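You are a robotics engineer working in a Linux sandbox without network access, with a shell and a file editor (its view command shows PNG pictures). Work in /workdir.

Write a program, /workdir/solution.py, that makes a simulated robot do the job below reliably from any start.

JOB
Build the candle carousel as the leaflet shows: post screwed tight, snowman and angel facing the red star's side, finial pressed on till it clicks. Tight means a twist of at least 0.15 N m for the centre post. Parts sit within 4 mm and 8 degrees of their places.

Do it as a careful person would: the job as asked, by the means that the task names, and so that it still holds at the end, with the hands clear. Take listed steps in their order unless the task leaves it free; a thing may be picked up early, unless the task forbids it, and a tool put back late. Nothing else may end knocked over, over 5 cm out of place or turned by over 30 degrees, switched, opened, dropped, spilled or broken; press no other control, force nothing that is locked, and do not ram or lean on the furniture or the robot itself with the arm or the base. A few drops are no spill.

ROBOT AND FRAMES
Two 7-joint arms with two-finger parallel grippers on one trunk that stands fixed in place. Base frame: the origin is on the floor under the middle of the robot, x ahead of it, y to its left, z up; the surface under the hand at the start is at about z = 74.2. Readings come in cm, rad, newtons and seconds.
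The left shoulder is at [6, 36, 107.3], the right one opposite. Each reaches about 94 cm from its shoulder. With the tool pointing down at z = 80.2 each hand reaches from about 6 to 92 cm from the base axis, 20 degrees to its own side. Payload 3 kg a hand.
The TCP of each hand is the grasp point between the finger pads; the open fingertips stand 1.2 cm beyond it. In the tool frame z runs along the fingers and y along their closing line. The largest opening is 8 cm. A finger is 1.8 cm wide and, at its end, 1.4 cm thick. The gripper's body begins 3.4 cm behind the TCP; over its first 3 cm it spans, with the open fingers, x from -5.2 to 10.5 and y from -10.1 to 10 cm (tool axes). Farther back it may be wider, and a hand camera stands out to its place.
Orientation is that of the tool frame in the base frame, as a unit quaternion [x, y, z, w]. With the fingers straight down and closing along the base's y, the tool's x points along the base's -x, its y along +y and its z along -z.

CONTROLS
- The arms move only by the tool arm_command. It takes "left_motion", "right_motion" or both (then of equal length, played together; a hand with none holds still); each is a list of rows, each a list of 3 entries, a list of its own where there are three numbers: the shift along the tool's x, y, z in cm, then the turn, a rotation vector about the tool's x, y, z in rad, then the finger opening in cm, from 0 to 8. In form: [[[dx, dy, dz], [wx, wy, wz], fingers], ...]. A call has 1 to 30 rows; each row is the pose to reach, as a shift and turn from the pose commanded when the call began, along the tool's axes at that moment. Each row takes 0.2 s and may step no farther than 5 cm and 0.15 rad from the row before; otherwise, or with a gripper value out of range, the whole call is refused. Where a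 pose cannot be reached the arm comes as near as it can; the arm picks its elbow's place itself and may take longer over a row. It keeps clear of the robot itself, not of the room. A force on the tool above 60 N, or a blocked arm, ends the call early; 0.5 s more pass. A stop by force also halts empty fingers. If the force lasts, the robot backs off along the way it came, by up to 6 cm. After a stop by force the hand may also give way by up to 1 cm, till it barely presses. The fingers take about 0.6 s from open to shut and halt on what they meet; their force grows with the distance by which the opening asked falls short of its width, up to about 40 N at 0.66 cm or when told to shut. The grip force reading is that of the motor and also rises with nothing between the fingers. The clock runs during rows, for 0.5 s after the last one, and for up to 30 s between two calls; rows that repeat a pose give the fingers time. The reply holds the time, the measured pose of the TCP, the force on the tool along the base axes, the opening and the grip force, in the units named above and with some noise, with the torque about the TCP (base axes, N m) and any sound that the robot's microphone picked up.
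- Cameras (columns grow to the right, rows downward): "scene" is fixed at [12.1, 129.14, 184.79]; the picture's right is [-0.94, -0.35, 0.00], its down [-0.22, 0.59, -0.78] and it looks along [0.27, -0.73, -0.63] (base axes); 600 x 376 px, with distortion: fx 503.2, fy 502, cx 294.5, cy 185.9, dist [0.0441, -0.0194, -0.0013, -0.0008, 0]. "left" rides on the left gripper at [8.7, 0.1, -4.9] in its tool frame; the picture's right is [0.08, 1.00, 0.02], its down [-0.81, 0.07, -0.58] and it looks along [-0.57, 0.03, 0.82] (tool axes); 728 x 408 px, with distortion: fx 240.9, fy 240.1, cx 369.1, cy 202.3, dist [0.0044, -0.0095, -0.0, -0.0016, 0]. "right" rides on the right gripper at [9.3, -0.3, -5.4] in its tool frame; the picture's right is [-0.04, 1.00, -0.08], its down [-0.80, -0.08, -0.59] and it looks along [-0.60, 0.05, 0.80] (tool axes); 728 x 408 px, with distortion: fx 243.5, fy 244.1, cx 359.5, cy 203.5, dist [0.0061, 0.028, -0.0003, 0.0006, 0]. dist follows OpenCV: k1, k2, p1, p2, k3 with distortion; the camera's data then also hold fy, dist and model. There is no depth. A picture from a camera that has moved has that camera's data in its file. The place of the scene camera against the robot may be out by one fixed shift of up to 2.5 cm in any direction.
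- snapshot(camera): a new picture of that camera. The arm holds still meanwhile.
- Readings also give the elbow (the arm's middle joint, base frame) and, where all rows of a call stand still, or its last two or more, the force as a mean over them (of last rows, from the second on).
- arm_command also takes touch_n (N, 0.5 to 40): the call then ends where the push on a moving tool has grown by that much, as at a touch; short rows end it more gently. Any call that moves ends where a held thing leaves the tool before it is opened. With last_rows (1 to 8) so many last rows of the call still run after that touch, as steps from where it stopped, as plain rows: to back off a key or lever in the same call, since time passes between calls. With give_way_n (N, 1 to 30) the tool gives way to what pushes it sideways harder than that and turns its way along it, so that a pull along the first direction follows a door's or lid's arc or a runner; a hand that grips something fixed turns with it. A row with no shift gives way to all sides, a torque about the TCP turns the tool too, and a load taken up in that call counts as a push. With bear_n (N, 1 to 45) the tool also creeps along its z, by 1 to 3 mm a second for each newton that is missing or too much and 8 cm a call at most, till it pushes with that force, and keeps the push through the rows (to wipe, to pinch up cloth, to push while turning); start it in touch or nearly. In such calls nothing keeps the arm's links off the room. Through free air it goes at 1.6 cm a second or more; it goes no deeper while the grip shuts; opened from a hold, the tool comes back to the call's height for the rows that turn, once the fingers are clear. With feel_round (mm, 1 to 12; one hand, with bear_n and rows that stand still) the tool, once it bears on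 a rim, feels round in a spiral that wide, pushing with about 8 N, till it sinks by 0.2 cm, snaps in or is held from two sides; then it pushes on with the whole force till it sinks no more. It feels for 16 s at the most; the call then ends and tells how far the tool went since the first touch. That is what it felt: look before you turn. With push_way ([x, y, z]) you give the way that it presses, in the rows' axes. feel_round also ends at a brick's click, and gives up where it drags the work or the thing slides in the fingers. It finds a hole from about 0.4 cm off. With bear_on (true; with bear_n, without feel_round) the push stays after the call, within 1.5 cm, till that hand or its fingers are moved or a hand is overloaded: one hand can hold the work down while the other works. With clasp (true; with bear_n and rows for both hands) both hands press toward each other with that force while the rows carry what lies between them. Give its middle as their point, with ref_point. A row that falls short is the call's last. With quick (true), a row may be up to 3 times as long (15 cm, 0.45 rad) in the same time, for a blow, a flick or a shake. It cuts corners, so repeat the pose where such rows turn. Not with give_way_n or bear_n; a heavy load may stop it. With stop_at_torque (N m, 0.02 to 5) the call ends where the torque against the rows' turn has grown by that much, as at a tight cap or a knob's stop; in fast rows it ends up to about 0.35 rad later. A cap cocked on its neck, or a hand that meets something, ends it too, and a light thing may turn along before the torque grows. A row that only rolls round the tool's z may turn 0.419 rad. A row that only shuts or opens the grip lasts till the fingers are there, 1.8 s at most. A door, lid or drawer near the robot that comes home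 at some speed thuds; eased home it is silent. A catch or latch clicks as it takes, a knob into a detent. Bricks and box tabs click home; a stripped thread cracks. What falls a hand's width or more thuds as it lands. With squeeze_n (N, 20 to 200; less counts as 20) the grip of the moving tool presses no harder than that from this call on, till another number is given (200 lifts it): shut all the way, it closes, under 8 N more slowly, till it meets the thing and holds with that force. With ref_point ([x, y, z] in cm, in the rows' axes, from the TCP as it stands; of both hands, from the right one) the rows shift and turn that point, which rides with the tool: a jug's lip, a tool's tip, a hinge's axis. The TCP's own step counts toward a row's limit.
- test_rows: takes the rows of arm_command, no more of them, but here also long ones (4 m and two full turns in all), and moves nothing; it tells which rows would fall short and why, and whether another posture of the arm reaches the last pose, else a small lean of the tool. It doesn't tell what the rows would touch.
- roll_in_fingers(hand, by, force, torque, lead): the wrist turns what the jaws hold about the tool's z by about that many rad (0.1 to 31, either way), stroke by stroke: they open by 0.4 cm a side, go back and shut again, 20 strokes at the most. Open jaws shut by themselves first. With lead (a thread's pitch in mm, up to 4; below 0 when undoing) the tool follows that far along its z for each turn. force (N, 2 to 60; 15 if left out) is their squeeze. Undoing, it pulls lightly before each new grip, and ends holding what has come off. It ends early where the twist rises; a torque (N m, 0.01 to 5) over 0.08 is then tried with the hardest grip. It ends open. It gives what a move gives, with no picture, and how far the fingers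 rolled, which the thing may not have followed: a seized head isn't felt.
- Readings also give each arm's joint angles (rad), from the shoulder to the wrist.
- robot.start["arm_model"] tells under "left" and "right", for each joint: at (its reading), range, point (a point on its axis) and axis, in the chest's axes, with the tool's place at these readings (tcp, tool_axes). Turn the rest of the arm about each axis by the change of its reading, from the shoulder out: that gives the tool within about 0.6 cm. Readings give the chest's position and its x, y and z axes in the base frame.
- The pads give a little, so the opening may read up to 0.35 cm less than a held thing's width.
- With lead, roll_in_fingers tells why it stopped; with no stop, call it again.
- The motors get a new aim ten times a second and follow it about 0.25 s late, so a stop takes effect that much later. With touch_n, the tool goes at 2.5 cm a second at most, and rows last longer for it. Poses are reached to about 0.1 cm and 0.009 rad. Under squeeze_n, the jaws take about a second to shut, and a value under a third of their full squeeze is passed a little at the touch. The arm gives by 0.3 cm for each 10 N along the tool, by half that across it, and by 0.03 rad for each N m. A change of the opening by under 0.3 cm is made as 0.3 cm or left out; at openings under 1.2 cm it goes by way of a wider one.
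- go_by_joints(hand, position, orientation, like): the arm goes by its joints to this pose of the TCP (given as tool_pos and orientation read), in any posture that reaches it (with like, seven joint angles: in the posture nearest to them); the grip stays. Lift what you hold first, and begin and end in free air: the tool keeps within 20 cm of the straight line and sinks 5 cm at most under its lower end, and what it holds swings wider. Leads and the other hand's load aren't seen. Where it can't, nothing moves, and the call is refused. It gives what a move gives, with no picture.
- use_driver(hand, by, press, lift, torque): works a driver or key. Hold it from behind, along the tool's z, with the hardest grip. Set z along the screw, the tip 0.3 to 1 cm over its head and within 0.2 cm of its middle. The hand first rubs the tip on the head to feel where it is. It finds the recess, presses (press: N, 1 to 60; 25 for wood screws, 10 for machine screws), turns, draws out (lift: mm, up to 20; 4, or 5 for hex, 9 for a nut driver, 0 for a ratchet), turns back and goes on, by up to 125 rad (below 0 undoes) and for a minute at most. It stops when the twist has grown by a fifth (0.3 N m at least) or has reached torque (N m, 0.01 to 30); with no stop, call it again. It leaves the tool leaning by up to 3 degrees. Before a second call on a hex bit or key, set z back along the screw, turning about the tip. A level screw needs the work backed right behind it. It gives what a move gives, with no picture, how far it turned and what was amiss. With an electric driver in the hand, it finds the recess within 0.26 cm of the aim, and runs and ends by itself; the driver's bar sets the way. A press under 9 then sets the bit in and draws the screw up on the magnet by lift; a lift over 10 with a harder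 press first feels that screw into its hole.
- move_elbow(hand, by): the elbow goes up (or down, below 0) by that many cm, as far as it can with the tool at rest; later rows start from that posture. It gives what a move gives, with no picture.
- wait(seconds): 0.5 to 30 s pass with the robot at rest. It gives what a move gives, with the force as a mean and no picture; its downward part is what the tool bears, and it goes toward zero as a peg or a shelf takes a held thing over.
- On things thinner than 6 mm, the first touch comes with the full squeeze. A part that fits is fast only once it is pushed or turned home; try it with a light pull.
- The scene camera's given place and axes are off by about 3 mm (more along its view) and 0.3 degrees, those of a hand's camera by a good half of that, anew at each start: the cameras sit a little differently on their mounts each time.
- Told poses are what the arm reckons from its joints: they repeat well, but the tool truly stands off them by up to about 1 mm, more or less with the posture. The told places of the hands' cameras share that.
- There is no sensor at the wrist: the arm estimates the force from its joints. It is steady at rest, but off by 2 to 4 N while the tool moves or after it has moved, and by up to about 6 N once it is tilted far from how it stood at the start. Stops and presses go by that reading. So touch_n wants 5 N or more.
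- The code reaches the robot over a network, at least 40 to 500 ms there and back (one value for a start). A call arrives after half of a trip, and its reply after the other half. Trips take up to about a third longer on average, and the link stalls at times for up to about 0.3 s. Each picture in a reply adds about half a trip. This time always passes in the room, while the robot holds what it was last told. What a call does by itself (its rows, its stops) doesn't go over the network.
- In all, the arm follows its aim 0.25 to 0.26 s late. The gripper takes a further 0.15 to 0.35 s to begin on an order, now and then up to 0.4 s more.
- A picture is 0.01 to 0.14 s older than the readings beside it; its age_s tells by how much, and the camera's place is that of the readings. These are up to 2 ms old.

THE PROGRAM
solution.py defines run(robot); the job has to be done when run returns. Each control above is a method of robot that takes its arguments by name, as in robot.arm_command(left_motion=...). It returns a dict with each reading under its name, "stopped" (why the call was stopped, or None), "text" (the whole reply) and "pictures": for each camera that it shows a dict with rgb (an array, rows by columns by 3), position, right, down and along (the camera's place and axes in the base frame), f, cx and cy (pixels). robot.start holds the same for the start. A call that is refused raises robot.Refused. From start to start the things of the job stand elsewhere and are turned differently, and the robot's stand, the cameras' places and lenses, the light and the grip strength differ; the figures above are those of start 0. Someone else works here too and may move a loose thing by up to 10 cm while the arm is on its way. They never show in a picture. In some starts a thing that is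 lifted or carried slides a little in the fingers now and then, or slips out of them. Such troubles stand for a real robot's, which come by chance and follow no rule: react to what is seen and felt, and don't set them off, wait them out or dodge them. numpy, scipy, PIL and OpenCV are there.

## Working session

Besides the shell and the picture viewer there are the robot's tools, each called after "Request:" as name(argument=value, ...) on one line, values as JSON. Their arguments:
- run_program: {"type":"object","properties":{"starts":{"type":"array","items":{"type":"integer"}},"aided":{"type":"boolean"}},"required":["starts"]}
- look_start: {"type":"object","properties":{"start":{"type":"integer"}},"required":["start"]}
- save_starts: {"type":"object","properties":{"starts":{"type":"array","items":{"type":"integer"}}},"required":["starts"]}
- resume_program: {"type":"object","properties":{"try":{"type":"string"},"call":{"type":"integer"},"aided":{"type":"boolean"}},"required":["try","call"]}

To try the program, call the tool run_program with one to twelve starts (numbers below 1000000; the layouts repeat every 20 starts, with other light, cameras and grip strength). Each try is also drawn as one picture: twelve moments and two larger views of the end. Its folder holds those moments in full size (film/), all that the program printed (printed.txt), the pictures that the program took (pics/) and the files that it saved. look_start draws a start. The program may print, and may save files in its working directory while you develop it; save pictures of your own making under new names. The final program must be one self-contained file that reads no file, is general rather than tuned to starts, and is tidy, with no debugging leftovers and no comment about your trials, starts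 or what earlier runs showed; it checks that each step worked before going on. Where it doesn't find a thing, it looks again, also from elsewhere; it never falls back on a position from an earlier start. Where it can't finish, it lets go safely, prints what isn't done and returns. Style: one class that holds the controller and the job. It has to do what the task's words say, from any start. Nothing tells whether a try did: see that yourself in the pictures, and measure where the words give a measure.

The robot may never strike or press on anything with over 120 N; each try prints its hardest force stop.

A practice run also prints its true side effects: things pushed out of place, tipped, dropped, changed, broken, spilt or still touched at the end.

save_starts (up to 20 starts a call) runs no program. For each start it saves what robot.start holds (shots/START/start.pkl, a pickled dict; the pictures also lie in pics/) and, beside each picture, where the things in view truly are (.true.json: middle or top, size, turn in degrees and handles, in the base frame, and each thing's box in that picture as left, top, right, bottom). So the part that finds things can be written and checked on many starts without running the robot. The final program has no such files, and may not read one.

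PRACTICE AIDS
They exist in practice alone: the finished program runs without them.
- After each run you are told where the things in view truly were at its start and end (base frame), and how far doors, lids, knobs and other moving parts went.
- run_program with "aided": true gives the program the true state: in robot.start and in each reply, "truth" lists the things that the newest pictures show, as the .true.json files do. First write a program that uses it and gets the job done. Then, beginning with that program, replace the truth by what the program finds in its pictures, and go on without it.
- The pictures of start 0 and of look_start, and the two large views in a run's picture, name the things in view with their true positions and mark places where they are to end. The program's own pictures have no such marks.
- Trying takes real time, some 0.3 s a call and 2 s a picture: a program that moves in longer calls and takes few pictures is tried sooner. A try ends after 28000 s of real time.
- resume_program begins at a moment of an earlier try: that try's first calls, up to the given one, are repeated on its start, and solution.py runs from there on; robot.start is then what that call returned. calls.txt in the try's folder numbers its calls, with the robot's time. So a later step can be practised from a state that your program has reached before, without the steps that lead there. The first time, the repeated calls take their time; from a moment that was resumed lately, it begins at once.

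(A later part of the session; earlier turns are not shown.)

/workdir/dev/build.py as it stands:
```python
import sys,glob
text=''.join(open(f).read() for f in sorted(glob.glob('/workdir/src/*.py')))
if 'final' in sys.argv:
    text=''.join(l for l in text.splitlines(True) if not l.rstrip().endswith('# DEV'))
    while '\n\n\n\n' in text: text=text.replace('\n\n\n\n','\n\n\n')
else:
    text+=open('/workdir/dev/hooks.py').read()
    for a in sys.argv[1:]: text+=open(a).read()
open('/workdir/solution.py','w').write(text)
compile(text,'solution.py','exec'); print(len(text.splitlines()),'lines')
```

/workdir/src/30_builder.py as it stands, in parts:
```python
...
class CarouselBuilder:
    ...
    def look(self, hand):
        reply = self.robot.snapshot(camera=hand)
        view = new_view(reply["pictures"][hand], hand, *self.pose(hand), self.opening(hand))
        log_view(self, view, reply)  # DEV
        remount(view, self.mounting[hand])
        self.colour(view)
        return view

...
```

```bash
cd /workdir && for s in 1013 1015 1016; do d=runs/028_start$s; echo $d; ls $d; ls $d/pics | wc -l; ls $d/pics | tail -4; done; tail -5 runs/028_start1015/calls.txt | cut -c1-300; cat dev/lastpics.py dev/mont.py dev/t.py dev/lg.sh dev/pr.sh dev/ed.py dev/sum.py; grep -n "# DEV" src/*.py
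```

```text
runs/028_start1013
calls.txt
film
film.png
pics
printed.txt
solution.py
274
641_left.json
641_left.png
643_left.json
643_left.png
runs/028_start1015
calls.txt
film
film.png
pics
printed.txt
solution.py
268
636_left.json
636_left.png
641_left.json
641_left.png
runs/028_start1016
calls.txt
film
film.png
pics
printed.txt
solution.py
944
996_right.json
996_right.png
998_right.json
998_right.png
589 1519.8 s arm_command
590 1520.6 s arm_command
591 1523.7 s arm_command
592 1525.8 s go_by_joints
593 1527.9 s go_by_joints
import sys,glob,cv2,numpy as np
rows=[]
for run in sys.argv[1:]:
    P=sorted(glob.glob(f'/workdir/runs/{run}/pics/*.png'),key=lambda p:int(p.split('/')[-1].split('_')[0]))
    import json
    near=[]
    for p in P[-30:]:
        j=json.load(open(p[:-4]+'.json')); pos=np.array(j['position']); al=np.array(j.get('along',j.get('looks_along',j.get('forward'))))
        hit=pos+al*(79-pos[2])/al[2]
        near.append((np.linalg.norm(hit[:2]-(45,2))<9 and pos[2]<106,p))
    pick=[p for ok,p in near if ok][-4:]
    ims=[cv2.putText(np.ascontiguousarray(cv2.imread(p)[::-1,::-1][30:370,184:544]),run[4:]+' '+p.split('/')[-1][:-4],(4,16),0,.5,(0,255,255),1) for p in pick]
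    rows.append(np.hstack(ims+[np.zeros((340,360,3),np.uint8)]*(4-len(ims))))
cv2.imwrite('/tmp/last.png',np.vstack(rows))
import sys, numpy as np
from PIL import Image, ImageDraw
def mont(files,out,cols=2,rot=True,scale=1.0,crop=None):
    ims=[]
    for f in files:
        im=Image.open(f).convert('RGB')
        if crop: im=im.crop(crop)
        if rot: im=im.rotate(180)
        im=im.resize((int(im.width*scale),int(im.height*scale)),Image.LANCZOS)
        ImageDraw.Draw(im).text((3,3),f.split('/')[-1],fill=(255,255,0)); ims.append(im)
    w=max(i.width for i in ims);h=max(i.height for i in ims);rows=(len(ims)+cols-1)//cols
    M=Image.new('RGB',(w*cols,h*rows))
    for k,i in enumerate(ims): M.paste(i,(k%cols*w,k//cols*h))
    M.save(out)
if __name__=='__main__':
    mont(sys.argv[4:],sys.argv[1],int(sys.argv[2]),scale=float(sys.argv[3]))
import sys,pickle,glob,time
sys.path.insert(0,'/workdir/dev')
for f in sorted(glob.glob('/workdir/src/*.py')): exec(compile(open(f).read(),f,'exec'))
from cam import hcat,vcat,save
np.set_printoptions(precision=3, suppress=True, linewidth=200)
NOB=np.zeros((0,4))
def overlay(view,th,size=300,balls=NOB,pad=1.25):
    pts,ac,_=outline(th,view,balls)
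    if len(pts)<3: return np.zeros((size,size,3),np.uint8)
    uv=project(view,pts); c=(uv.min(0)+uv.max(0))/2; w=max((uv.max(0)-uv.min(0)).max()*pad,10); k=size/w
    M=np.array([[-k,0,size/2+k*c[0]],[0,-k,size/2+k*c[1]]])
    im=cv2.warpAffine((255*(view.rgb/255.)**.7).astype(np.uint8),M,(size,size),flags=cv2.INTER_CUBIC)
    for q in uv@M[:,:2].T+M[:,2]: cv2.circle(im,(int(round(q[0])),int(round(q[1]))),1,(0,255,255),-1)
    return im
def grid(ims,n): return vcat([hcat(ims[i:i+n]) for i in range(0,len(ims),n)])
def survey(run,talk=True):
    S=pickle.load(open(f'/workdir/runs/{run}/shots.pkl','rb')); V=[]; T={}
    for s in S:
        h,p=list(s['pictures'].items())[0]; st=s['state']
        V.append(new_view(p,h,np.array(st[h+'_tool_pos']),Rotation.from_quat(st[h+'_orientation']).as_matrix(),st[h+'_gripper_width']))
        for t in s['truth']:
            k=t['name'].split()[-1].replace('wheel','fan'); k=t['name'] if k=='board' else k
            T[(k,tuple(np.round(t['centre'][:2])) if k=='candle' else 0)]=t
    t=T['base',0]
    th=thing_at('base',[*t['centre'][:2],t['foot_top_z'][0]],spun(np.radians(t['yaw'])),t['size'][0]/20.1)
    tp=lattice(np.arange(38,80,3),np.arange(-45,56,3),[th.foot[2]]).reshape(-1,3)
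    for v in V: classify(v,PALETTE,tp)
    th=fit(th,V,[],np.diag([1,1,1,0,0,.1,.05]))
    for h in SIDE:
        pal=learnt_palette([v for v in V if v.hand==h],th)
        for v in V:
            if v.hand==h: classify(v,pal,tp)
    th,E=calibrate(th,V)
    for v in V: remount(v,E[v.hand])
    if talk: print(run,th.foot-[*t['centre'][:2],t['foot_top_z'][0]],round(th.scale*20/t['size'][0],3),*[e*[1,1,1,57,57,57] for e in E.values()])
    return V,th,T
SHOW=np.array([(255,0,0),(0,200,0),(0,80,255),(255,255,255),(0,0,0),(255,230,0),(170,110,50),(90,110,120)])
def classes(v): return ((v.shares/255.@(SHOW-60)+60).clip(0,255)*(0.4+.6*v.open[...,None])).astype(np.uint8)[::-1,::-1]
exec(open('/workdir/dev/hooks.py').read())
from PIL import Image
def log(bot,*w): print(*w)
def records(run):
    d=sorted(glob.glob(f'/workdir/runs/{run}*'))[0]; R=[]
    with open(d+'/views.pkl','rb') as f:
        try:
            while 1: R.append(pickle.load(f))
        except EOFError: pass
    P=sorted((p for p in glob.glob(d+'/pics/*.png') if '/000_' not in p),key=lambda p:int(p.split('/')[-1].split('_')[0]))
    for r,p in zip(R,P[len(P)-len(R):] if len(P)>len(R) else P): r['file']=p
    return {r['n']:r for r in R}
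def bot_of(r):
    b=CarouselBuilder.__new__(CarouselBuilder); vars(b).update(pickle.loads(pickle.dumps(r['world']))); b.bare=np.ones(CELLS.shape[:2],bool); b.holds={}; b.lost=[]
    b.relief=np.full(CELLS.shape[:2],b.table)
    st=sorted(glob.glob(r['file'].split('/pics')[0]+'/stage_*.pkl'))
    if len(b.palettes['left'])>3: b.palettes={h:p[[7,6,8]]*[1,1.04,1.05] for h,p in b.palettes.items()}
    if st:
        s=pickle.load(open(st[0],'rb')); b.bare,b.relief,b.arms=s['bare'],s['relief'],s['arms']
    return b
def view_of(r,b=None):
    b=b or bot_of(r)
    v=new_view(dict(r['picture'],rgb=np.array(Image.open(r['file']).convert('RGB'))),r['hand'],*r['pose'],r['opening'])
    remount(v,b.mounting[r['hand']]); b.colour(v); v.n=r['n']; return v
#!/bin/bash
# lg.sh RUN FROM TO
awk -v a=${2:-0} -v b=${3:-9999} '$1>=a && $1<=b' /workdir/runs/$1/log.txt | grep -v -E "believed|inspect2|  touch |stock" | sed -E 's/ +/ /g; s/\[ /[/g; s/ \]/]/g' | cut -c1-${4:-150}
d=$(ls -d /workdir/runs/*| tail -1); echo $d
sed "s/'stops so far[^']*',\? \?//g; s/; the commanded pose[^'\"]*//g; s/ \[\('[^]]*'\)\?\]$//" $d/printed.txt | cut -c1-300 | grep -v '^STOP.*as was asked\|^STOP.*it sank\|^goj.*None' | head -${1:-60}; tail -1 $d/calls.txt
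import glob
FILES=sorted(glob.glob('/workdir/src/*.py'))
def sub(a,b):
    hits=[(f,open(f).read()) for f in FILES if a in open(f).read()]
    if sum(t.count(a) for f,t in hits)!=1: return print('FAILED',sum(t.count(a) for f,t in hits),repr(a[:70]))
    f,t=hits[0]; open(f,'w').write(t.replace(a,b))
def between(a,z,b):
    hits=[(f,open(f).read()) for f in FILES if a in open(f).read()]
    if len(hits)!=1 or z not in hits[0][1][hits[0][1].index(a):]: return print('FAILED',repr(a[:70]))
    f,t=hits[0]; i=t.index(a); open(f,'w').write(t[:i]+b+t[t.index(z,i):])
import sys,glob,re,pickle,numpy as np
from types import SimpleNamespace
np.set_printoptions(precision=2,suppress=True)
for d in sorted(glob.glob(f'/workdir/runs/{sys.argv[1]}_*')):
    L=open(d+'/log.txt').read().split('\n')
    print('==',d.split('_')[-1],' '.join(l.split()[0] for l in L if 'STAGE' in l),'|',open(d+'/printed.txt').read().strip().split('\n')[-1][:100])
    for l in L:
        if re.search('TROUBLE|SLID|DETOUR|limit|thud|crack|twist [-0-9]',l): print('  ',re.sub(' +',' ',l)[:130])
src/20_vision.py:151:    view.rgb = picture["rgb"]  # DEV
src/20_vision.py:301:    DEBUG[:] = found  # DEV
src/20_vision.py:382:    DEBUG[:] = found  # DEV
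src/20_vision.py:505:    DEBUG[:] = here, best  # DEV
src/20_vision.py:510:DEBUG = []  # DEV
src/30_builder.py:48:        log_call(self, control, arguments)  # DEV
src/30_builder.py:100:            log(self, "no way", [round(w[0], 1) for w in ways], here, place, first, last)  # DEV
src/30_builder.py:122:            log(self, "DETOUR", trouble)  # DEV
src/30_builder.py:195:        log_view(self, view, reply)  # DEV
src/30_builder.py:260:        log_fit(self, "track", rated(base, views, balls), views)  # DEV
src/30_builder.py:288:        log_fit(self, "survey", rated(self.base, views, []), views)  # DEV
src/30_builder.py:319:                for part in found:  # DEV
src/30_builder.py:320:                    log_fit(self, "stock", part, views)  # DEV
src/30_builder.py:393:            log_fit(self, f"inspect{len(views)}", found, views)  # DEV
src/30_builder.py:413:                    log_fit(self, "neighbour", found, views)  # DEV
src/30_builder.py:489:        log(self, "grasp", thing.kind, hand, "way", plan.index[0], "lean", round(np.degrees(LEANS[plan.index[1]])), "score", round(plan.score, 2))  # DEV
src/30_builder.py:494:        log_fit(self, f"pregrasp d{apart(seen, thing):.2f}e{edge_match(seen, [view], balls):.2f}", rated(seen, [view], balls), [view])  # DEV
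src/30_builder.py:503:        log(self, "width", self.opening(hand), round(plan.width, 2), "off", self.pose(hand)[0] - place)  # DEV
src/30_builder.py:530:        log_fit(self, "believed", self.carried(), [view])  # DEV
src/30_builder.py:532:        log_fit(self, "inhand here m%.2f %s" % (DEBUG[0].match, "SLID" if seen is DEBUG[1] else ""), DEBUG[1], [view])  # DEV
src/30_builder.py:553:        log(self, "lowered", self.carried().foot - goal.foot, self.state[self.active + "_contact_force"], bool(self.state["stopped"]))  # DEV
src/30_builder.py:554:        log_fit(self, "touch", self.carried(), [])  # DEV
src/30_builder.py:687:            log(self, "mount", kind, off, started, round(askew, 1))  # DEV
src/30_builder.py:730:                log(self, "felt", options, self.carried().foot - goal.foot, self.state["stopped"])  # DEV
src/30_builder.py:731:                log_fit(self, "felt", self.carried(), [])  # DEV
src/30_builder.py:738:            log(self, "pressed", self.carried().foot - goal.foot, self.state[self.active + "_contact_force"])  # DEV
src/30_builder.py:752:                log(self, "pushed", force, self.pose(hand)[0] - place, self.state[hand + "_contact_force"], self.opening(hand))  # DEV
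src/30_builder.py:801:            log(self, "twist", round(twist, 2), torques, yaws(self))  # DEV
src/30_builder.py:817:            log_fit(self, "review", seen, views)  # DEV
src/30_builder.py:833:                log(self, "TROUBLE", trouble)  # DEV
src/30_builder.py:840:                log_stage(self)  # DEV
src/30_builder.py:863:    return dev_run(robot)  # DEV
```

```bash
cd /workdir && cat > dev/crops.py <<'EOF'
# crops.py RUNDIR x y z half_cm first last [max]
import sys,glob,json,cv2,numpy as np
run=sys.argv[1]; P0=np.array(list(map(float,sys.argv[2:5]))); half=float(sys.argv[5]); a,b=int(sys.argv[6]),int(sys.argv[7]); mx=int(sys.argv[8]) if len(sys.argv)>8 else 12
far=float(sys.argv[9]) if len(sys.argv)>9 else 45
P=sorted(glob.glob(f'/workdir/runs/{run}/pics/*.png'),key=lambda p:int(p.split('/')[-1].split('_')[0]))
ims=[]
for p in P:
    n=int(p.split('/')[-1].split('_')[0])
    if not a<=n<=b or 'scene' in p: continue
    j=json.load(open(p[:-4]+'.json')); pos=np.array(j['position']); A=np.array([j['right'],j['down'],j.get('along',j.get('looks_along',j.get('forward')))])
    c=A@(P0-pos)
    if c[2]<3 or np.linalg.norm(c)>far: continue
    u,v=j['f']*c[0]/c[2]+j['cx'],j['f']*c[1]/c[2]+j['cy']
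    if not(0<u<728 and 0<v<408): continue
    S=250;k=S/2/(half*j['f']/c[2])
    im=cv2.warpAffine(cv2.imread(p),np.array([[-k,0,S/2+k*u],[0,-k,S/2+k*v]]),(S,S),flags=cv2.INTER_CUBIC)
    im=(255*(im/255.)**.8).astype(np.uint8)
    cv2.putText(im,p.split('/')[-1][:-4]+' %.0f'%np.linalg.norm(c),(4,14),0,.45,(0,255,255),1); ims.append(im)
print(len(ims)); ims=ims[:mx]
while len(ims)%4: ims.append(np.zeros_like(ims[0]))
cv2.imwrite('/tmp/c.png',np.vstack([np.hstack(ims[i:i+4]) for i in range(0,len(ims),4)]))
EOF
python dev/crops.py 028_start1015 59.7 34.1 75.8 4 500 700 16; grep -n "" runs/028_start1015/calls.txt | sed -n '470,593p' | awk '{printf "%s %s; ", $1,$4}' | sed 's/[0-9]*://g; s/arm_command/a/g; s/go_by_joints/g/g; s/snapshot/S/g'
```

```text
30
470 g; 471 S; 472 a; 473 a; 474 a; 475 a; 476 g; 477 g; 478 a; 479 S; 480 a; 481 g; 482 g; 483 a; 484 S; 485 g; 486 g; 487 S; 488 g; 489 S; 490 g; 491 S; 492 a; 493 g; 494 g; 495 S; 496 a; 497 a; 498 a; 499 a; 500 g; 501 a; 502 S; 503 a; 504 g; 505 g; 506 a; 507 S; 508 g; 509 g; 510 S; 511 g; 512 S; 513 g; 514 S; 515 a; 516 a; 517 g; 518 a; 519 S; 520 a; 521 a; 522 a; 523 a; 524 g; 525 g; 526 a; 527 S; 528 g; 529 S; 530 g; 531 g; 532 a; 533 S; 534 g; 535 S; 536 g; 537 S; 538 a; 539 g; 540 g; 541 S; 542 a; 543 a; 544 a; 545 a; 546 g; 547 a; 548 S; 549 g; 550 S; 551 a; 552 g; 553 g; 554 a; 555 S; 556 g; 557 S; 558 g; 559 g; 560 S; 561 a; 562 g; 563 S; 564 a; 565 a; 566 a; 567 a; 568 g; 569 a; 570 S; 571 g; 572 S; 573 a; 574 g; 575 g; 576 a; 577 S; 578 g; 579 S; 580 g; 581 g; 582 S; 583 a; 584 g; 585 g; 586 g; 587 S; 588 a; 589 a; 590 a; 591 a; 592 g; 593 g; 
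```

View /tmp/c.png

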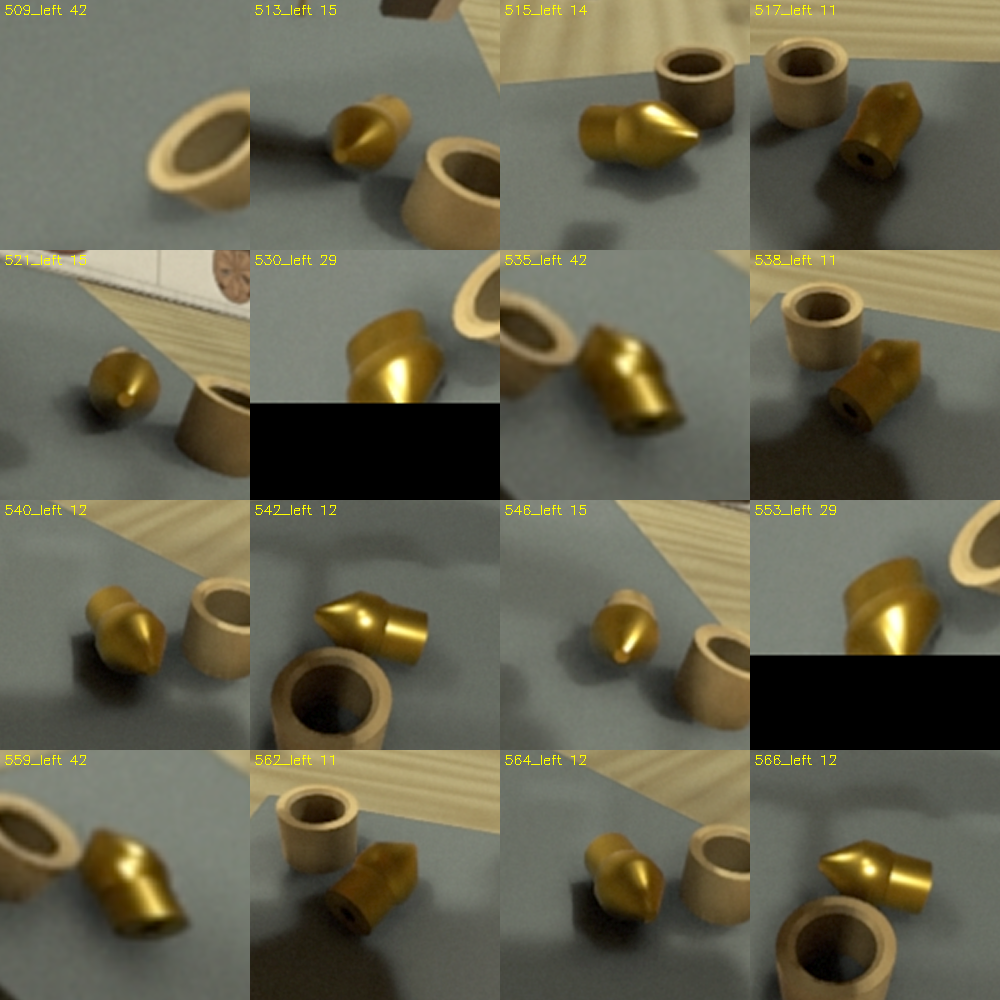

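```bash
cd /workdir && python dev/crops.py 028_start1016 59.3 18.9 74.9 4 0 700 16 38; cp /tmp/c.png /tmp/c16.png; python dev/crops.py 028_start1013 52.6 11.0 76.1 9 530 700 8 38; cp /tmp/c.png /tmp/c13.png
```

```text
58
29
```

View /tmp/c16.png

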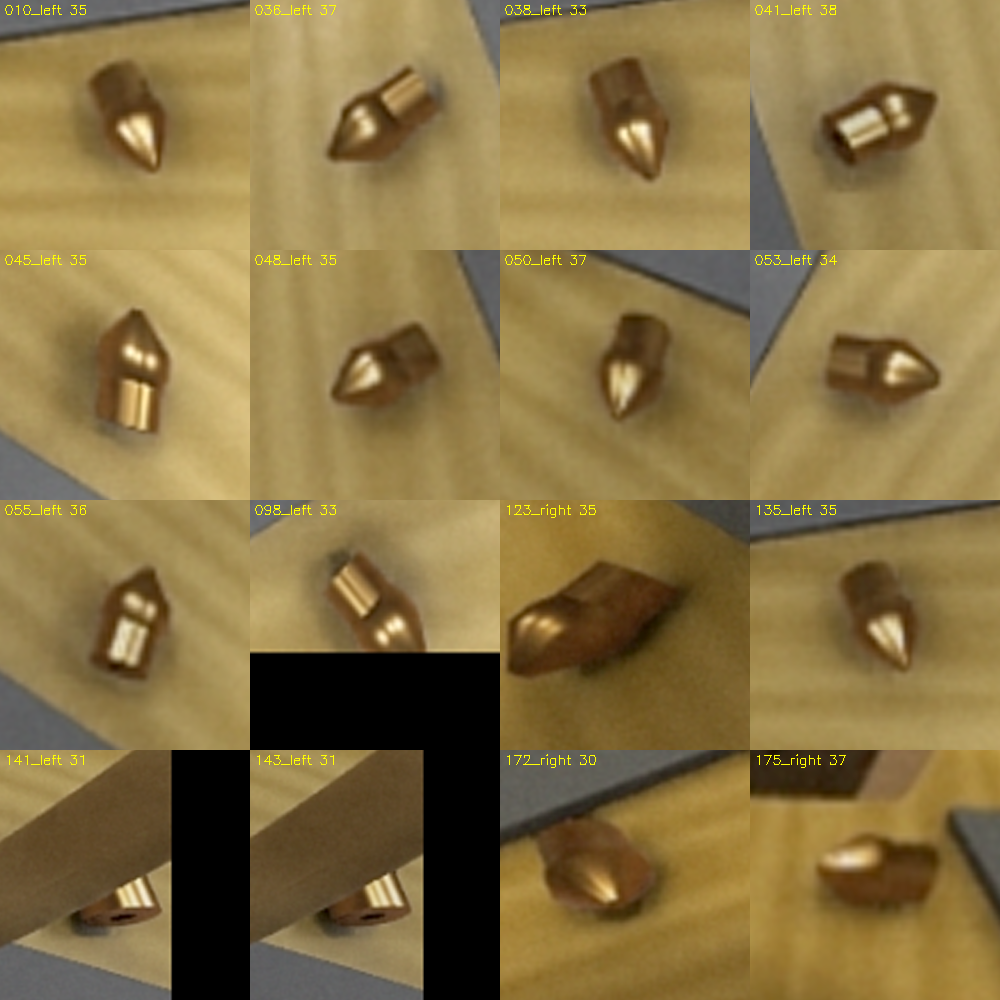

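View /tmp/c13.png

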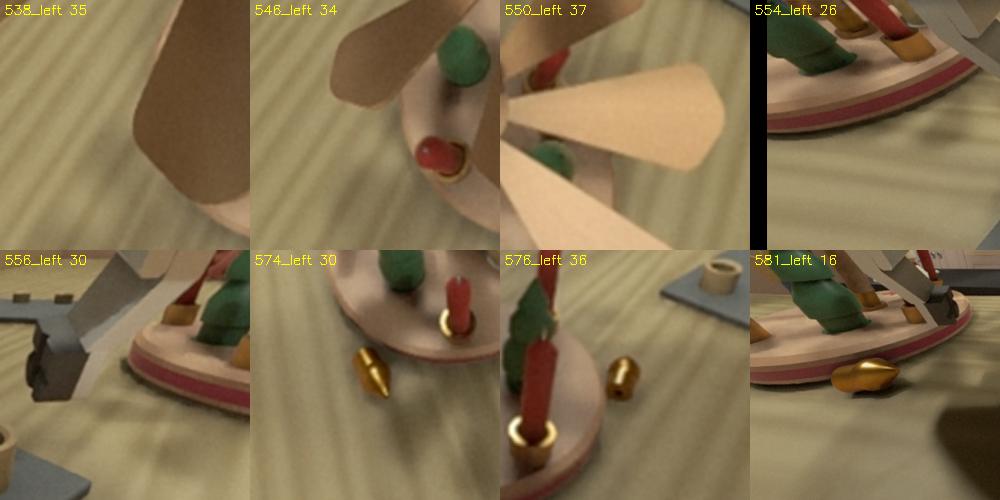

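```bash
cd /workdir && ls shots | sort -n | tr '\n' ' '; echo; ls runs | tr '\n' ' '; echo; nproc; df -h . | tail -1; cat dev/tfin.py dev/mock.py dev/mock2.py dev/scen.py; python dev/build.py
```

```text
0 1 2 3 4 5 6 7 8 9 10 11 12 13 14 15 16 17 18 19 20 21 22 23 24 25 26 27 28 29 30 31 32 33 34 35 36 37 38 39 
002_start0 003_start15 004_start15 005_start15 007_start15 008_start15 009_start15 010_start15 011_start20 011_start22 011_start25 011_start28 011_start33 011_start37 012_start15 013_start15 014_start15 015_start15 016_start15 017_start15 018_start15 018_start20 018_start22 018_start25 018_start28 018_start37 019_start15 019_start20 019_start21 019_start22 019_start23 019_start24 019_start25 019_start26 019_start28 019_start37 020_start20 020_start21 020_start24 020_start27 020_start29 020_start30 020_start31 020_start32 020_start34 020_start36 020_start38 020_start39 021_start42 021_start43 021_start44 021_start45 021_start46 021_start48 021_start49 021_start51 021_start53 021_start55 021_start56 021_start57 022_start35 022_start40 022_start41 022_start47 022_start50 022_start51 022_start52 022_start54 022_start58 022_start59 022_start62 022_start69 023_start62 024_start50 025_start50 026_start63 026_start64 026_start65 026_start66 026_start68 026_start71 026_start73 026_start76 026_start77 026_start80 026_start85 026_start97 027_start1000 027_start1001 027_start1002 027_start1003 027_start1004 027_start1005 027_start1006 027_start1007 027_start1008 027_start1009 027_start1010 027_start1011 028_start1012 028_start1013 028_start1014 028_start1015 028_start1016 028_start1017 028_start1018 028_start1019 
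2
/dev/vda        252G  6.9G   75G   9% /
exec(open('/workdir/dev/t.py').read())
import re
def log(*a): pass
for d in sorted(glob.glob(f'/workdir/runs/{sys.argv[1]}_*')):
    R=records(d.split('/')[-1]); ns=sorted(R); L=open(d+'/log.txt').read()
    hits=[int(m) for m in re.findall(r'(?m)^ *(\d+) +\d+ +inspect3 finial',L)]
    if not hits: continue
    ks=int(re.search(r'(?m)^ *(\d+) +\d+ +survey',L)[1]); o=d[-2:]
    for BR in ((.1,.32),(.25,.47)):
        b=bot_of(R[ns[ns.index(ks)+1]]); V=[view_of(R[n],b) for n in ns[ns.index(ks)-9:ns.index(ks)+1]]
        F=find_parts('finial',1,V,[t for t in b.things() if t.kind!='finial'],b.base.scale,b.table)
        o+=' || survey %.2f x%.2f'%(F[0].match if F else 0,max([0]+[f.match for f in DEBUG if f and not overlaps(f,b.things()) and all(apart(f,g)>2 for g in F)]))
        for n in (hits[0],hits[-1]):
            b=bot_of(R[n]); V=[view_of(R[i],b) for i in ns[ns.index(n)-2:ns.index(n)+1]]; p=[t for t in b.loose if t.kind=='finial'][0]
            f=refitted(p,V,screens(b.things(p))); o+=' | m%.2f p%.2f'%(f.match,f.paint)
    print(o,flush=True)
exec(open('/workdir/dev/t.py').read())
def log(*a): pass
class Done(Exception): pass
class Mock(CarouselBuilder):
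    def inspect(self,p): return True
    def carry(self,thing,goal,plan):
        self.moves.append('%s%s w%d l%.0f s%.1f'%(thing.kind[0],'S' if stands(goal) else 'L',plan.index[0],np.degrees(LEANS[plan.index[1]]),plan.score))
        self.forget(thing); g=thing_at(goal.kind,goal.foot,goal.rot@plan.spin,goal.scale,goal.kind=='angel' or goal.kind=='snowman' and stands(goal))
        self.loose.append(g if g.faced else levelled(g))
def trial(r,part,step):
    b=bot_of(r); b.__class__=Mock; b.holds=HOLDS; b.moves=[]; b.relief=np.maximum(b.relief,b.table+0.9*b.base.scale*ndimage.binary_dilation(b.relief>b.table+.5))
    b.loose=[t for t in b.loose if t.kind!=part.kind or t.kind=='candle']+[part]
    for k in range(6):
        p=[t for t in b.loose if t.kind==part.kind][-1]
        try: plan=b.plan_for(p,b.seat(step),k==0)
        except RuntimeError as e: return b.moves+['FAIL']
        if plan: return b.moves+['seat w%d l%.0f s%.1f'%(plan.index[0],np.degrees(LEANS[plan.index[1]]),plan.score)]
    return b.moves+['LOOP']
HOLDS={}
def at_stage(run,k):
    R=records(run); return next(r for r in R.values() if len(r['world']['done'])==k and r['n']>60)
if __name__=='__main__':
    rnd=np.random.default_rng(int(sys.argv[2]))
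    if sys.argv[1]=='angel':
        r=at_stage('019_start20',2); w=r['world']; a=[t for t in w['loose'] if t.kind=='angel'][0]
        for roll in (-65,-50,-40,-30,-20,0,25,35,45,180):
            rot=spun(rnd.uniform(0,6.3))@turn([0,1.62,0])@spun(np.radians(90+roll))
            t=time.time(); print(roll,trial(r,resting('angel',np.array([61,-33,w['table']]),rot,a.scale,True),STEPS[2]),round(time.time()-t),flush=True)
    else:
        for run in ('019_start26','019_start28','019_start15','019_start23'):
            HOLDS.clear(); R=records(run)
            for k in (1,2,3,8,9):
                r=[r for r in R.values() if len(r['world']['done'])==k and r['world']['held']][0]; r=R[max(n for n in R if n<r['n'])]
                p=[t for t in r['world']['loose'] if t.kind==STEPS[k][0]][0]
                t=time.time(); print(run[-2:],p.kind,trial(r,p,STEPS[k]),round(time.time()-t),flush=True)
import sys; sys.argv[0]='x'; __name__='m'
exec(open('/workdir/dev/mock.py').read())
rnd=np.random.default_rng(int(sys.argv[1]))
R=records(sys.argv[2])
for k in map(int,sys.argv[3:]):
    r=[r for r in R.values() if len(r['world']['done'])==k and r['world']['held'] and r['world']['base']][0]; r=R[max(n for n in R if n<r['n'])]
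    b=bot_of(r); kind=STEPS[k][0]
    for i in range(4):
        while 1:
            rot=spun(rnd.uniform(0,6.3))@turn([0,LYING[kind][0],0])@spun(np.radians(90+rnd.uniform(-60,60)) if kind=='angel' else 0)
            spot=np.array([rnd.uniform(35,78),rnd.uniform(-40,50),0]); spot[2]=b.ground(spot)
            p=resting(kind,spot,rot,b.base.scale,kind=='angel'); B=balls_of(p)
            ring_=(B[:,None,:3]+rays(8)*B[:,None,3:])
            if (b.ground(ring_)==spot[2]).all() and (ball_gaps(B[:,:3],np.r_[all_balls([t for t in b.things() if t.kind!=kind or kind=='candle']),b.leaflet])-B[:,3]).min()>0: break
        t=time.time(); print(kind,spot.round(0),round(np.degrees(heading(rot[:,2]))),trial(r,p,STEPS[k]),round(time.time()-t),flush=True)


def dev_run(robot):
    DEV.file, DEV.calls, DEV.t0 = None, 0, time.time()
    bot = CarouselBuilder.__new__(CarouselBuilder)
    vars(bot).update(pickle.loads(__import__("zlib").decompress(__import__("base64").b64decode(BLOB))))
    bot.robot, bot.state, bot.holds = robot, robot.start, {}
    try:
        part = bot.locate(bot.seat(STEPS[-1]))
        best = None
        for yaw in np.arange(0, 6.3, 0.8):
            goal = resting("finial", on(bot.base, (0.2, -6.6, DECK)), spun(yaw) @ turn([0, 1.47, 0]), part.scale, False)
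            plan = bot.best_plan(part, bot.both_ratings(part, part), bot.both_ratings(goal, part, -0.3))
            if plan and (not best or plan.score > best[1].score):
                best = goal, plan
        bot.carry(part, *best)
        bot.assemble(STEPS[:-1])
        for p in bot.loose:
            p.foot = bot.seat(STEPS[-1]).foot + 3 * UP
        log(bot, 'FOUND', bot.locate(bot.seat(STEPS[-1])).foot)
        FAN_STEP in bot.done and bot.take_off(FAN_STEP)
        bot.take_off(STEPS[2])
        bot.survey = bot.fetch_base = bot.review = lambda: None
        bot.build()
    except Exception:
        print(traceback.format_exc()[-900:])
    log_stage(bot)
1831 lines
```

Request:
save_starts(starts=[1000,1001,1002,1003,1004,1005,1006,1007,1008,1009,1010,1011,1012,1013,1014,1015,1016,1017,1018,1019])

```text
shots/1000: start.pkl, pics/000_scene.true.json, pics/000_right.true.json, pics/000_left.true.json
shots/1001: start.pkl, pics/000_scene.true.json, pics/000_right.true.json, pics/000_left.true.json
shots/1002: start.pkl, pics/000_scene.true.json, pics/000_right.true.json, pics/000_left.true.json
shots/1003: start.pkl, pics/000_scene.true.json, pics/000_right.true.json, pics/000_left.true.json
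shots/1004: start.pkl, pics/000_scene.true.json, pics/000_right.true.json, pics/000_left.true.json
shots/1005: start.pkl, pics/000_scene.true.json, pics/000_right.true.json, pics/000_left.true.json
shots/1006: start.pkl, pics/000_scene.true.json, pics/000_right.true.json, pics/000_left.true.json
shots/1007: start.pkl, pics/000_scene.true.json, pics/000_right.true.json, pics/000_left.true.json
shots/1008: start.pkl, pics/000_scene.true.json, pics/000_right.true.json, pics/000_left.true.json
shots/1009: start.pkl, pics/000_scene.true.json, pics/000_right.true.json, pics/000_left.true.json
shots/1010: start.pkl, pics/000_scene.true.json, pics/000_right.true.json, pics/000_left.true.json
shots/1011: start.pkl, pics/000_scene.true.json, pics/000_right.true.json, pics/000_left.true.json
shots/1012: start.pkl, pics/000_scene.true.json, pics/000_right.true.json, pics/000_left.true.json
shots/1013: start.pkl, pics/000_scene.true.json, pics/000_right.true.json, pics/000_left.true.json
shots/1014: start.pkl, pics/000_scene.true.json, pics/000_right.true.json, pics/000_left.true.json
shots/1015: start.pkl, pics/000_scene.true.json, pics/000_right.true.json, pics/000_left.true.json
shots/1016: start.pkl, pics/000_scene.true.json, pics/000_right.true.json, pics/000_left.true.json
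shots/1017: start.pkl, pics/000_scene.true.json, pics/000_right.true.json, pics/000_left.true.json
shots/1018: start.pkl, pics/000_scene.true.json, pics/000_right.true.json, pics/000_left.true.json
shots/1019: start.pkl, pics/000_scene.true.json, pics/000_right.true.json, pics/000_left.true.json
```

Request:
run_program(starts=[1015], aided=true)

```text
start 1015: the program ran to its end; ended at 3024 s after 1251 calls; force stops 0; side effects: none; picture: runs/030_start1015/film.png
truly, at the start (base frame, cm): carousel base middle [70.6, 15.1, 75.8], turned -95.0 degrees; fan wheel middle [69.3, 42.0, 76.2], turned 132.0 degrees; wooden tree middle [75.3, -1.3, 78.3], turned -33.0 degrees; wooden snowman middle [60.1, -7.1, 78.1], turned 92.0 degrees; wooden angel middle [69.6, -3.8, 77.9], turned 145.0 degrees; thin candle middle [64.6, -14.0, 78.3], turned 16.0 degrees; thin candle middle [69.9, -9.3, 78.3], turned 96.0 degrees; thin candle middle [74.9, -12.1, 78.3], turned 149.0 degrees; thin candle middle [80.7, -7.7, 78.3], turned 94.0 degrees; centre post middle [57.4, 31.5, 84.5], turned 57.0 degrees; brass finial middle [55.2, 37.5, 75.8], turned -110.0 degrees; candle board middle [71.3, -7.5, 74.9], turned -69.0 degrees; fan board middle [67.1, 37.8, 75.3], turned -87.0 degrees
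truly, at the end (base frame, cm): carousel base middle [46.3, 7.9, 75.8], turned -54.0 degrees; fan wheel middle [46.3, 7.8, 93.6], turned 52.0 degrees; wooden tree middle [50.6, 11.0, 79.9], turned -87.0 degrees; wooden snowman middle [42.5, 11.0, 79.7], turned -52.0 degrees; wooden angel middle [48.2, 3.2, 79.5], turned -58.0 degrees; thin candle middle [47.6, 16.3, 79.9], turned -40.0 degrees; thin candle middle [54.7, 6.6, 79.9], turned -154.0 degrees; thin candle middle [38.0, 9.2, 79.9], turned -147.0 degrees; thin candle middle [45.0, -0.5, 79.9], turned -92.0 degrees; centre post middle [46.3, 7.9, 86.5], turned -155.0 degrees; brass finial middle [46.3, 7.9, 96.9], turned -60.0 degrees
Trouble: the angel doesn't sit right.
Trouble: the angel doesn't sit right.
Trouble: the angel doesn't sit right.
Trouble: the fan slipped out of the fingers.
The carousel is built.
```

```bash
cd /workdir && grep -E "angel" runs/030_start1015/log.txt | grep -E "inspect[3-6]|mount|grasp " | sed -E 's/ +/ /g; s/\[ /[/g; s/ \]/]/g' | cut -c1-125 | head -36; grep -E "finial" runs/030_start1015/log.txt | grep -E "stock|inspect3|grasp |neigh" | sed -E 's/ +/ /g; s/\[ /[/g; s/ \]/]/g' | cut -c1-125
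```

```text
 171 463 inspect3 angel [69.59 -3.69 77.92] t0 y144.6 m0.68 p0.70 c1.61 | err [-0.01 0.11 0.02] t0 dy-0.4
 171 463 mount angel [22.67 -7.05 -1.56] False 157.0
 171 463 grasp angel right way 14 lean 35 score 3.4
 179 481 pregrasp d0.15e0.58 angel [69.73 -3.74 77.92] t0 y144.6 m0.58 p0.83 c1.61 | err [0.13 0.06 0.02] t0 dy-0.4
 203 536 inspect3 angel [46.83 3.2 79.54] t1 y-72.7 m0.59 p0.49 c1.28 | err [0.03 0. 0.04] t0 dy-0.7
 203 536 mount angel [-0.05 -0.11 0.05] True 14.2
 203 536 grasp angel right way 4 lean 35 score 3.86
 206 542 pregrasp d0.12e0.63 angel [46.8 3.08 79.54] t1 y-72.7 m0.63 p0.58 c1.28 | err [-0. -0.12 0.04] t0 dy-0.7
 227 589 inspect3 angel [46.91 3.22 79.49] t0 y-69.1 m0.57 p0.55 c1.06 | err [0.01 -0.08 -0.01] t0 dy-1.1
 227 589 mount angel [0. -0.05 0.] True 10.5
 227 589 grasp angel right way 4 lean 35 score 3.86
 233 611 pregrasp d0.16e0.65 angel [46.85 3.08 79.49] t0 y-69.1 m0.65 p0.58 c1.06 | err [-0.05 -0.22 -0.01] t0 dy-1.1
 254 658 inspect3 angel [46.98 3.19 79.53] t1 y-64.9 m0.59 p0.55 c0.94 | err [0.08 -0.01 0.03] t0 dy-0.9
 254 658 mount angel [0.02 -0.1 0.05] True 6.3
 254 658 grasp angel right way 4 lean 35 score 3.86
 260 677 pregrasp d0.10e0.62 angel [46.93 3.09 79.53] t1 y-64.9 m0.62 p0.75 c0.94 | err [0.03 -0.11 0.03] t0 dy-0.9
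 281 724 inspect3 angel [46.95 3.18 79.53] t1 y-63.2 m0.58 p0.55 c0.92 | err [0.05 -0.02 0.03] t0 dy-0.2
 281 724 mount angel [0.02 -0.1 0.04] True 4.6
 281 724 grasp angel right way 4 lean 35 score 3.86
 287 742 pregrasp d0.11e0.59 angel [46.93 3.07 79.53] t1 y-63.2 m0.59 p0.76 c0.92 | err [0.03 -0.13 0.03] t0 dy-0.2
 308 788 inspect3 angel [46.98 3.16 79.52] t1 y-63.9 m0.60 p0.56 c1.00 | err [0.08 -0.04 0.02] t0 dy0.1
 308 788 mount angel [0.03 -0.14 0.03] True 5.3
 308 788 grasp angel right way 4 lean 35 score 3.86
 314 807 pregrasp d0.07e0.58 angel [46.94 3.09 79.52] t1 y-63.9 m0.58 p0.77 c1.00 | err [0.04 -0.11 0.02] t0 dy0.1
 335 853 inspect3 angel [47.09 3.17 79.53] t1 y-65.0 m0.60 p0.55 c0.97 | err [0.09 -0.03 0.03] t0 dy0.0
 335 853 mount angel [0.04 -0.09 0.05] True 6.8
 335 853 grasp angel right way 4 lean 35 score 3.86
 341 871 pregrasp d0.14e0.63 angel [47.02 3.05 79.53] t1 y-65.0 m0.63 p0.66 c0.97 | err [0.02 -0.15 0.03] t0 dy0.0
 361 916 inspect3 angel [47.2 3.21 79.53] t0 y-65.8 m0.59 p0.57 c0.87 | err [0.1 -0.09 0.03] t0 dy-0.8
 361 916 mount angel [0.02 -0.08 0.04] True 7.9
 361 916 grasp angel right way 4 lean 35 score 3.86
 367 934 pregrasp d0.11e0.62 angel [47.15 3.11 79.53] t0 y-65.8 m0.62 p0.57 c0.87 | err [0.05 -0.19 0.03] t0 dy-0.8
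 396 1018 inspect3 angel [47.23 3.22 79.52] t0 y-65.1 m0.60 p0.55 c0.91 | err [0.03 -0.08 0.02] t0 dy-1.1
 396 1018 mount angel [0. -0.06 0.03] True 7.4
 396 1018 grasp angel right way 4 lean 35 score 3.86
 402 1036 pregrasp d0.14e0.63 angel [47.19 3.08 79.52] t0 y-65.1 m0.63 p0.60 c0.91 | err [-0.01 -0.22 0.02] t0 dy-1.1
 38 61 stock finial [55.21 37.67 75.81] t84 m0.56 p0.61 | err [0.01 0.17 0.01] t85
1225 2958 inspect3 finial [54.74 37.75 75.92] t84 m0.53 p0.88 | err [-0.06 0.15 0.12] t82
1225 2958 grasp finial left way 5 lean 42 score 3.65
1229 2966 pregrasp d0.06e0.42 finial [54.76 37.81 75.92] t84 m0.42 p0.89 | err [-0.04 0.21 0.12] t82
```

```bash
cd /workdir && bash dev/lg.sh 030_start1015 171 227 140; python dev/crops.py 030_start1015 46.9 3.2 79.5 6 195 250 12 22
```

```text
 171 463 inspect3 angel [69.59 -3.69 77.92] t0 y144.6 m0.68 p0.70 c1.61 | err [-0.01 0.11 0.02] t0 dy-0.4
 171 463 mount angel [22.67 -7.05 -1.56] False 157.0
 171 463 grasp angel right way 14 lean 35 score 3.4
 179 481 pregrasp d0.15e0.58 angel [69.73 -3.74 77.92] t0 y144.6 m0.58 p0.83 c1.61 | err [0.13 0.06 0.02] t0 dy-0.4
 182 488 width 1.7 1.85 off [-0.03 0.05 -0.05]
 188 507 inhand here m0.53 angel [46.83 3.3 82.97] t0 y-58.4 m0.53 p0.65 | err [0.13 -0.1 0.07] t1 dy15.6
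 188 507 track base [45.38 8. 75.94] t0 y-58.6 m0.55 p0.59 | err [-0.02 0. 0.14] t0 dy0.4
 191 514 lowered [0.04 -0.04 0.14] [0.1, 1.0, 1.7] True
 192 516 pressed [0.03 -0.03 0.14] [-2.1, -0.3, 9.0]
 201 533 track base [45.39 8.04 75.94] t0 y-58.5 m0.54 p0.82 | err [-0.01 0.04 0.14] t0 dy0.5
 203 536 track base [45.38 8.04 75.94] t0 y-58.5 m0.55 p0.78 | err [-0.02 0.04 0.14] t0 dy0.5
 203 536 inspect3 angel [46.83 3.2 79.54] t1 y-72.7 m0.59 p0.49 c1.28 | err [0.03 0. 0.04] t0 dy-0.7
 203 536 mount angel [-0.05 -0.11 0.05] True 14.2
 203 536 grasp angel right way 4 lean 35 score 3.86
 206 542 pregrasp d0.12e0.63 angel [46.8 3.08 79.54] t1 y-72.7 m0.63 p0.58 c1.28 | err [-0. -0.12 0.04] t0 dy-0.7
 209 548 width 2.55 2.63 off [-0. -0.02 0.03]
 212 553 lowered [0.02 0.01 0.04] [-0.4, -0.8, 1.5] True
 213 555 pressed [0.05 0.02 0.04] [-1.7, -1.0, 8.4]
 223 573 track base [45.38 8.04 75.94] t0 y-58.6 m0.54 p0.82 | err [-0.02 0.04 0.14] t0 dy0.4
 227 589 track base [45.41 8.03 75.94] t0 y-58.7 m0.56 p0.85 | err [0.01 0.03 0.14] t0 dy0.3
 227 589 inspect3 angel [46.91 3.22 79.49] t0 y-69.1 m0.57 p0.55 c1.06 | err [0.01 -0.08 -0.01] t0 dy-1.1
 227 589 mount angel [0. -0.05 0.] True 10.5
 227 589 grasp angel right way 4 lean 35 score 3.86
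6
```

View /tmp/c.png

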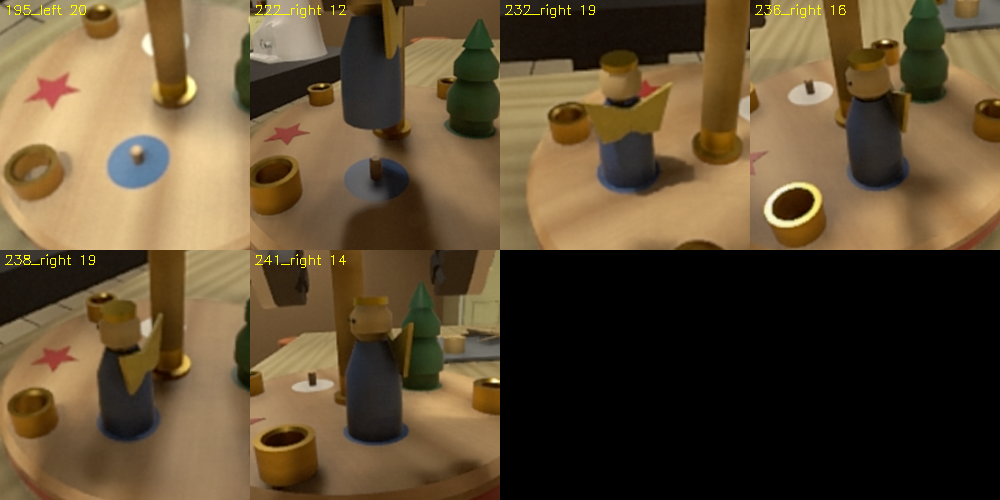

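```bash
cd /workdir && grep -E "touch angel|mount angel|grasp angel|width" runs/030_start1015/log.txt | awk '$1>170 && $1<900' | sed -E 's/ +/ /g; s/\[ /[/g; s/ \]/]/g' | python -c "
import sys,re
o=''
for l in sys.stdin:
    if 'mount' in l: print(o); o=l.split()[0]+' askew '+l.split()[-1]
    elif 'grasp' in l: o+=' '+' '.join(l.split()[4:9])
    elif 'width' in l: o+=' '+' '.join(l.split()[2:])
    else: o+=' '+re.search(r' y\S+',l)[0]+' '+l.split()[-1]
print(o)"; python - <<'EOF'
import glob,re
# every figure grasp in all logged runs: way, lean, in-hand yaw error
for d in sorted(glob.glob('/workdir/runs/0[23]*_*')):
    try: L=open(d+'/log.txt').read().split('\n')
    except: continue
    o=[]
    for l in L:
        m=re.search(r'grasp (angel|snowman) (\w)\w+ way (\d+) lean (\S+)',l)
        if m: o.append('|%s%s/%s'%(m[1][0],m[3],m[4]))
        m=re.search(r'mount (angel|snowman).*True (\S+)',l)
        if m: o.append('=%.0f'%float(m[2]))
    if len(o)>4 and '030' not in d: print(d[14:].replace('start',''),''.join(o))
EOF
```

```text
171 askew 157.0 right way 14 lean 35 width 1.7 1.85 off [-0.03 0.05 -0.05]  y-58.8 dy13.2
203 askew 14.2 right way 4 lean 35 width 2.55 2.63 off [-0. -0.02 0.03]  y-58.5 dy9.5
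227 askew 10.5 right way 4 lean 35 width 2.58 2.63 off [-0.02 0.03 -0.01]  y-58.5 dy5.5
254 askew 6.3 right way 4 lean 35 width 2.62 2.63 off [-0.05 0.02 0.07]  y-58.5 dy3.5
281 askew 4.6 right way 4 lean 35 width 2.62 2.63 off [-0. -0.05 0.02]  y-58.6 dy4.4
308 askew 5.3 right way 4 lean 35 width 2.58 2.63 off [0.04 -0.06 0.04]  y-58.5 dy6.5
335 askew 6.8 right way 4 lean 35 width 2.58 2.63 off [0.03 -0. 0.04]  y-58.3 dy6.7
361 askew 7.9 right way 4 lean 35 width 2.58 2.63 off [-0.03 -0.07 0.05]  y-57.6 dy6.4
396 askew 7.4 right way 4 lean 35 width 2.62 2.63 off [0.01 0.05 -0.03]  y-57.8 dy4.2
423 askew 5.1 right way 4 lean 35 width 2.55 2.63 off [0.05 0.02 0.04]  y-57.4 dy6.6
448 askew 8.0 right way 4 lean 35 width 2.58 2.63 off [-0. 0.01 0.13]  y-57.0 dy7.0
470 askew 7.1 right way 4 lean 35 width 2.62 2.63 off [0.02 -0.03 -0.05]  y-57.1 dy4.9
493 askew 6.0 right way 4 lean 35 width 2.58 2.63 off [0. -0.01 -0.03]  y-56.8 dy5.2
516 askew 6.1 right way 4 lean 35 width 2.62 2.63 off [0.02 0.01 -0.02]  y-56.8 dy5.2
539 askew 6.3 right way 4 lean 35 width 2.58 2.63 off [0.01 0.05 0.01]  y-56.3 dy5.7
562 askew 7.0 right way 4 lean 35 width 2.58 2.63 off [-0.02 -0.01 0.]  y-56.3 dy5.7
596 askew 6.4 right way 4 lean 35 width 2.58 2.63 off [0.02 -0. -0.01]  y-56.2 dy4.8
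619 askew 4.5 right way 4 lean 35 width 2.58 2.63 off [0.07 0.02 0.02]  y-56.1 dy5.9
642 askew 6.9 right way 4 lean 35 width 2.58 2.63 off [0.01 0.05 0.01]  y-55.3 dy5.7
666 askew 6.4 right way 4 lean 35 width 2.58 2.63 off [0.03 0.02 0.02]  y-55.2 dy4.8
690 askew 5.5 right way 4 lean 35 width 2.58 2.63 off [0.05 -0.02 0.05]  y-55.2 dy5.8
713 askew 6.7 right way 4 lean 35 width 2.58 2.63 off [0.03 -0.02 0.06]  y-54.6 dy6.4
738 askew 7.7 right way 4 lean 35 width 2.55 2.63 off [-0.03 0.05 0.05]  y-54.7 dy5.3
762 askew 6.5 right way 4 lean 35 width 2.62 2.63 off [-0.05 -0.04 0.04]  y-54.5 dy4.5
794 askew 4.6 right way 4 lean 35 width 2.58 2.63 off [0.07 -0.04 0.02]  y-54.7 dy5.3
820 askew 5.0 right way 4 lean 35 width 2.55 2.63 off [-0.05 0.01 0.01]  y-54.3 dy7.7
845 askew 7.9 right way 4 lean 35 width 2.58 2.63 off [0.02 0.01 0.03]  y-54.5 dy7.5
868 askew 8.5 right way 4 lean 35 width 2.55 2.63 off [-0.01 0.05 0.07]  y-54.1 dy7.9
893 askew 8.2 right way 4 lean 35
020_20 |a11/42|a16/42=0|s16/50=0
020_21 |a16/25|a4/-25=0|s6/-35=3|s8/-35=0
020_24 |a16/35=4|a5/35=0|s6/35|s4/-35=1
020_29 |a2/-42=0|s16/50|s7/-35=0
020_32 |a17/-25=1|s7/0|s4/-35=2
020_34 |a14/15|a16/35=2|s17/-50=0
020_38 |a16/42=1|s4/-35=4|s9/42=0
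021_42 |a2/-60|a16/35=3|a2/35=3|s16/50=0
021_44 |a16/35=7|a4/-35=1|s6/35|s9/35=4|s9/35=1
021_45 |a14/35=1|s1/90|s5/42|s4/42=1
021_48 |a16/42|a16/35=4|a5/35=2|s8/-35=0
021_49 |a2/-42=1|s8/15|s7/35=2
021_55 |a4/-35=3|a14/35=0|s6/-15=1
022_35 |a4/-35=3|a4/42=0|s7/-15=1
022_40 |a5/42|a4/-25=1|s16/50=0
022_41 |a16/35=3|a16/35=0|s7/-15=1
022_51 |a16/35=4|a2/35=2|s8/-35=0
022_52 |a4/-35=1|s7/0|s8/-35|s8/-35=4|s8/-35=2
022_59 |a12/-15|a16/35=1|s9/25=5|s11/35=1
022_62 |a15/35|a16/35=2|s1/-35|s4/-35=0
022_69 |a2/-42=1|s6/15|s7/35=0
026_63 |a17/25|a16/35=2|s6/-25=1
026_65 |a14/35=2|s4/105|s5/42|s16/50=1
026_66 |a17/25=7|a16/35=0|s11/35=2
026_68 |a16/42|a16/35=1|s6/-35=2
026_77 |a17/-25=4|a14/50=3|s11/35=6|s8/-35=0
026_80 |a11/42|a4/-25=1|s17/-25=2
026_85 |a16/35=3|s1/105|s5/42|s4/42=3
026_97 |a17/-25=5|a16/35=6|a14/50=2|s11/35=10|s11/35=1
```

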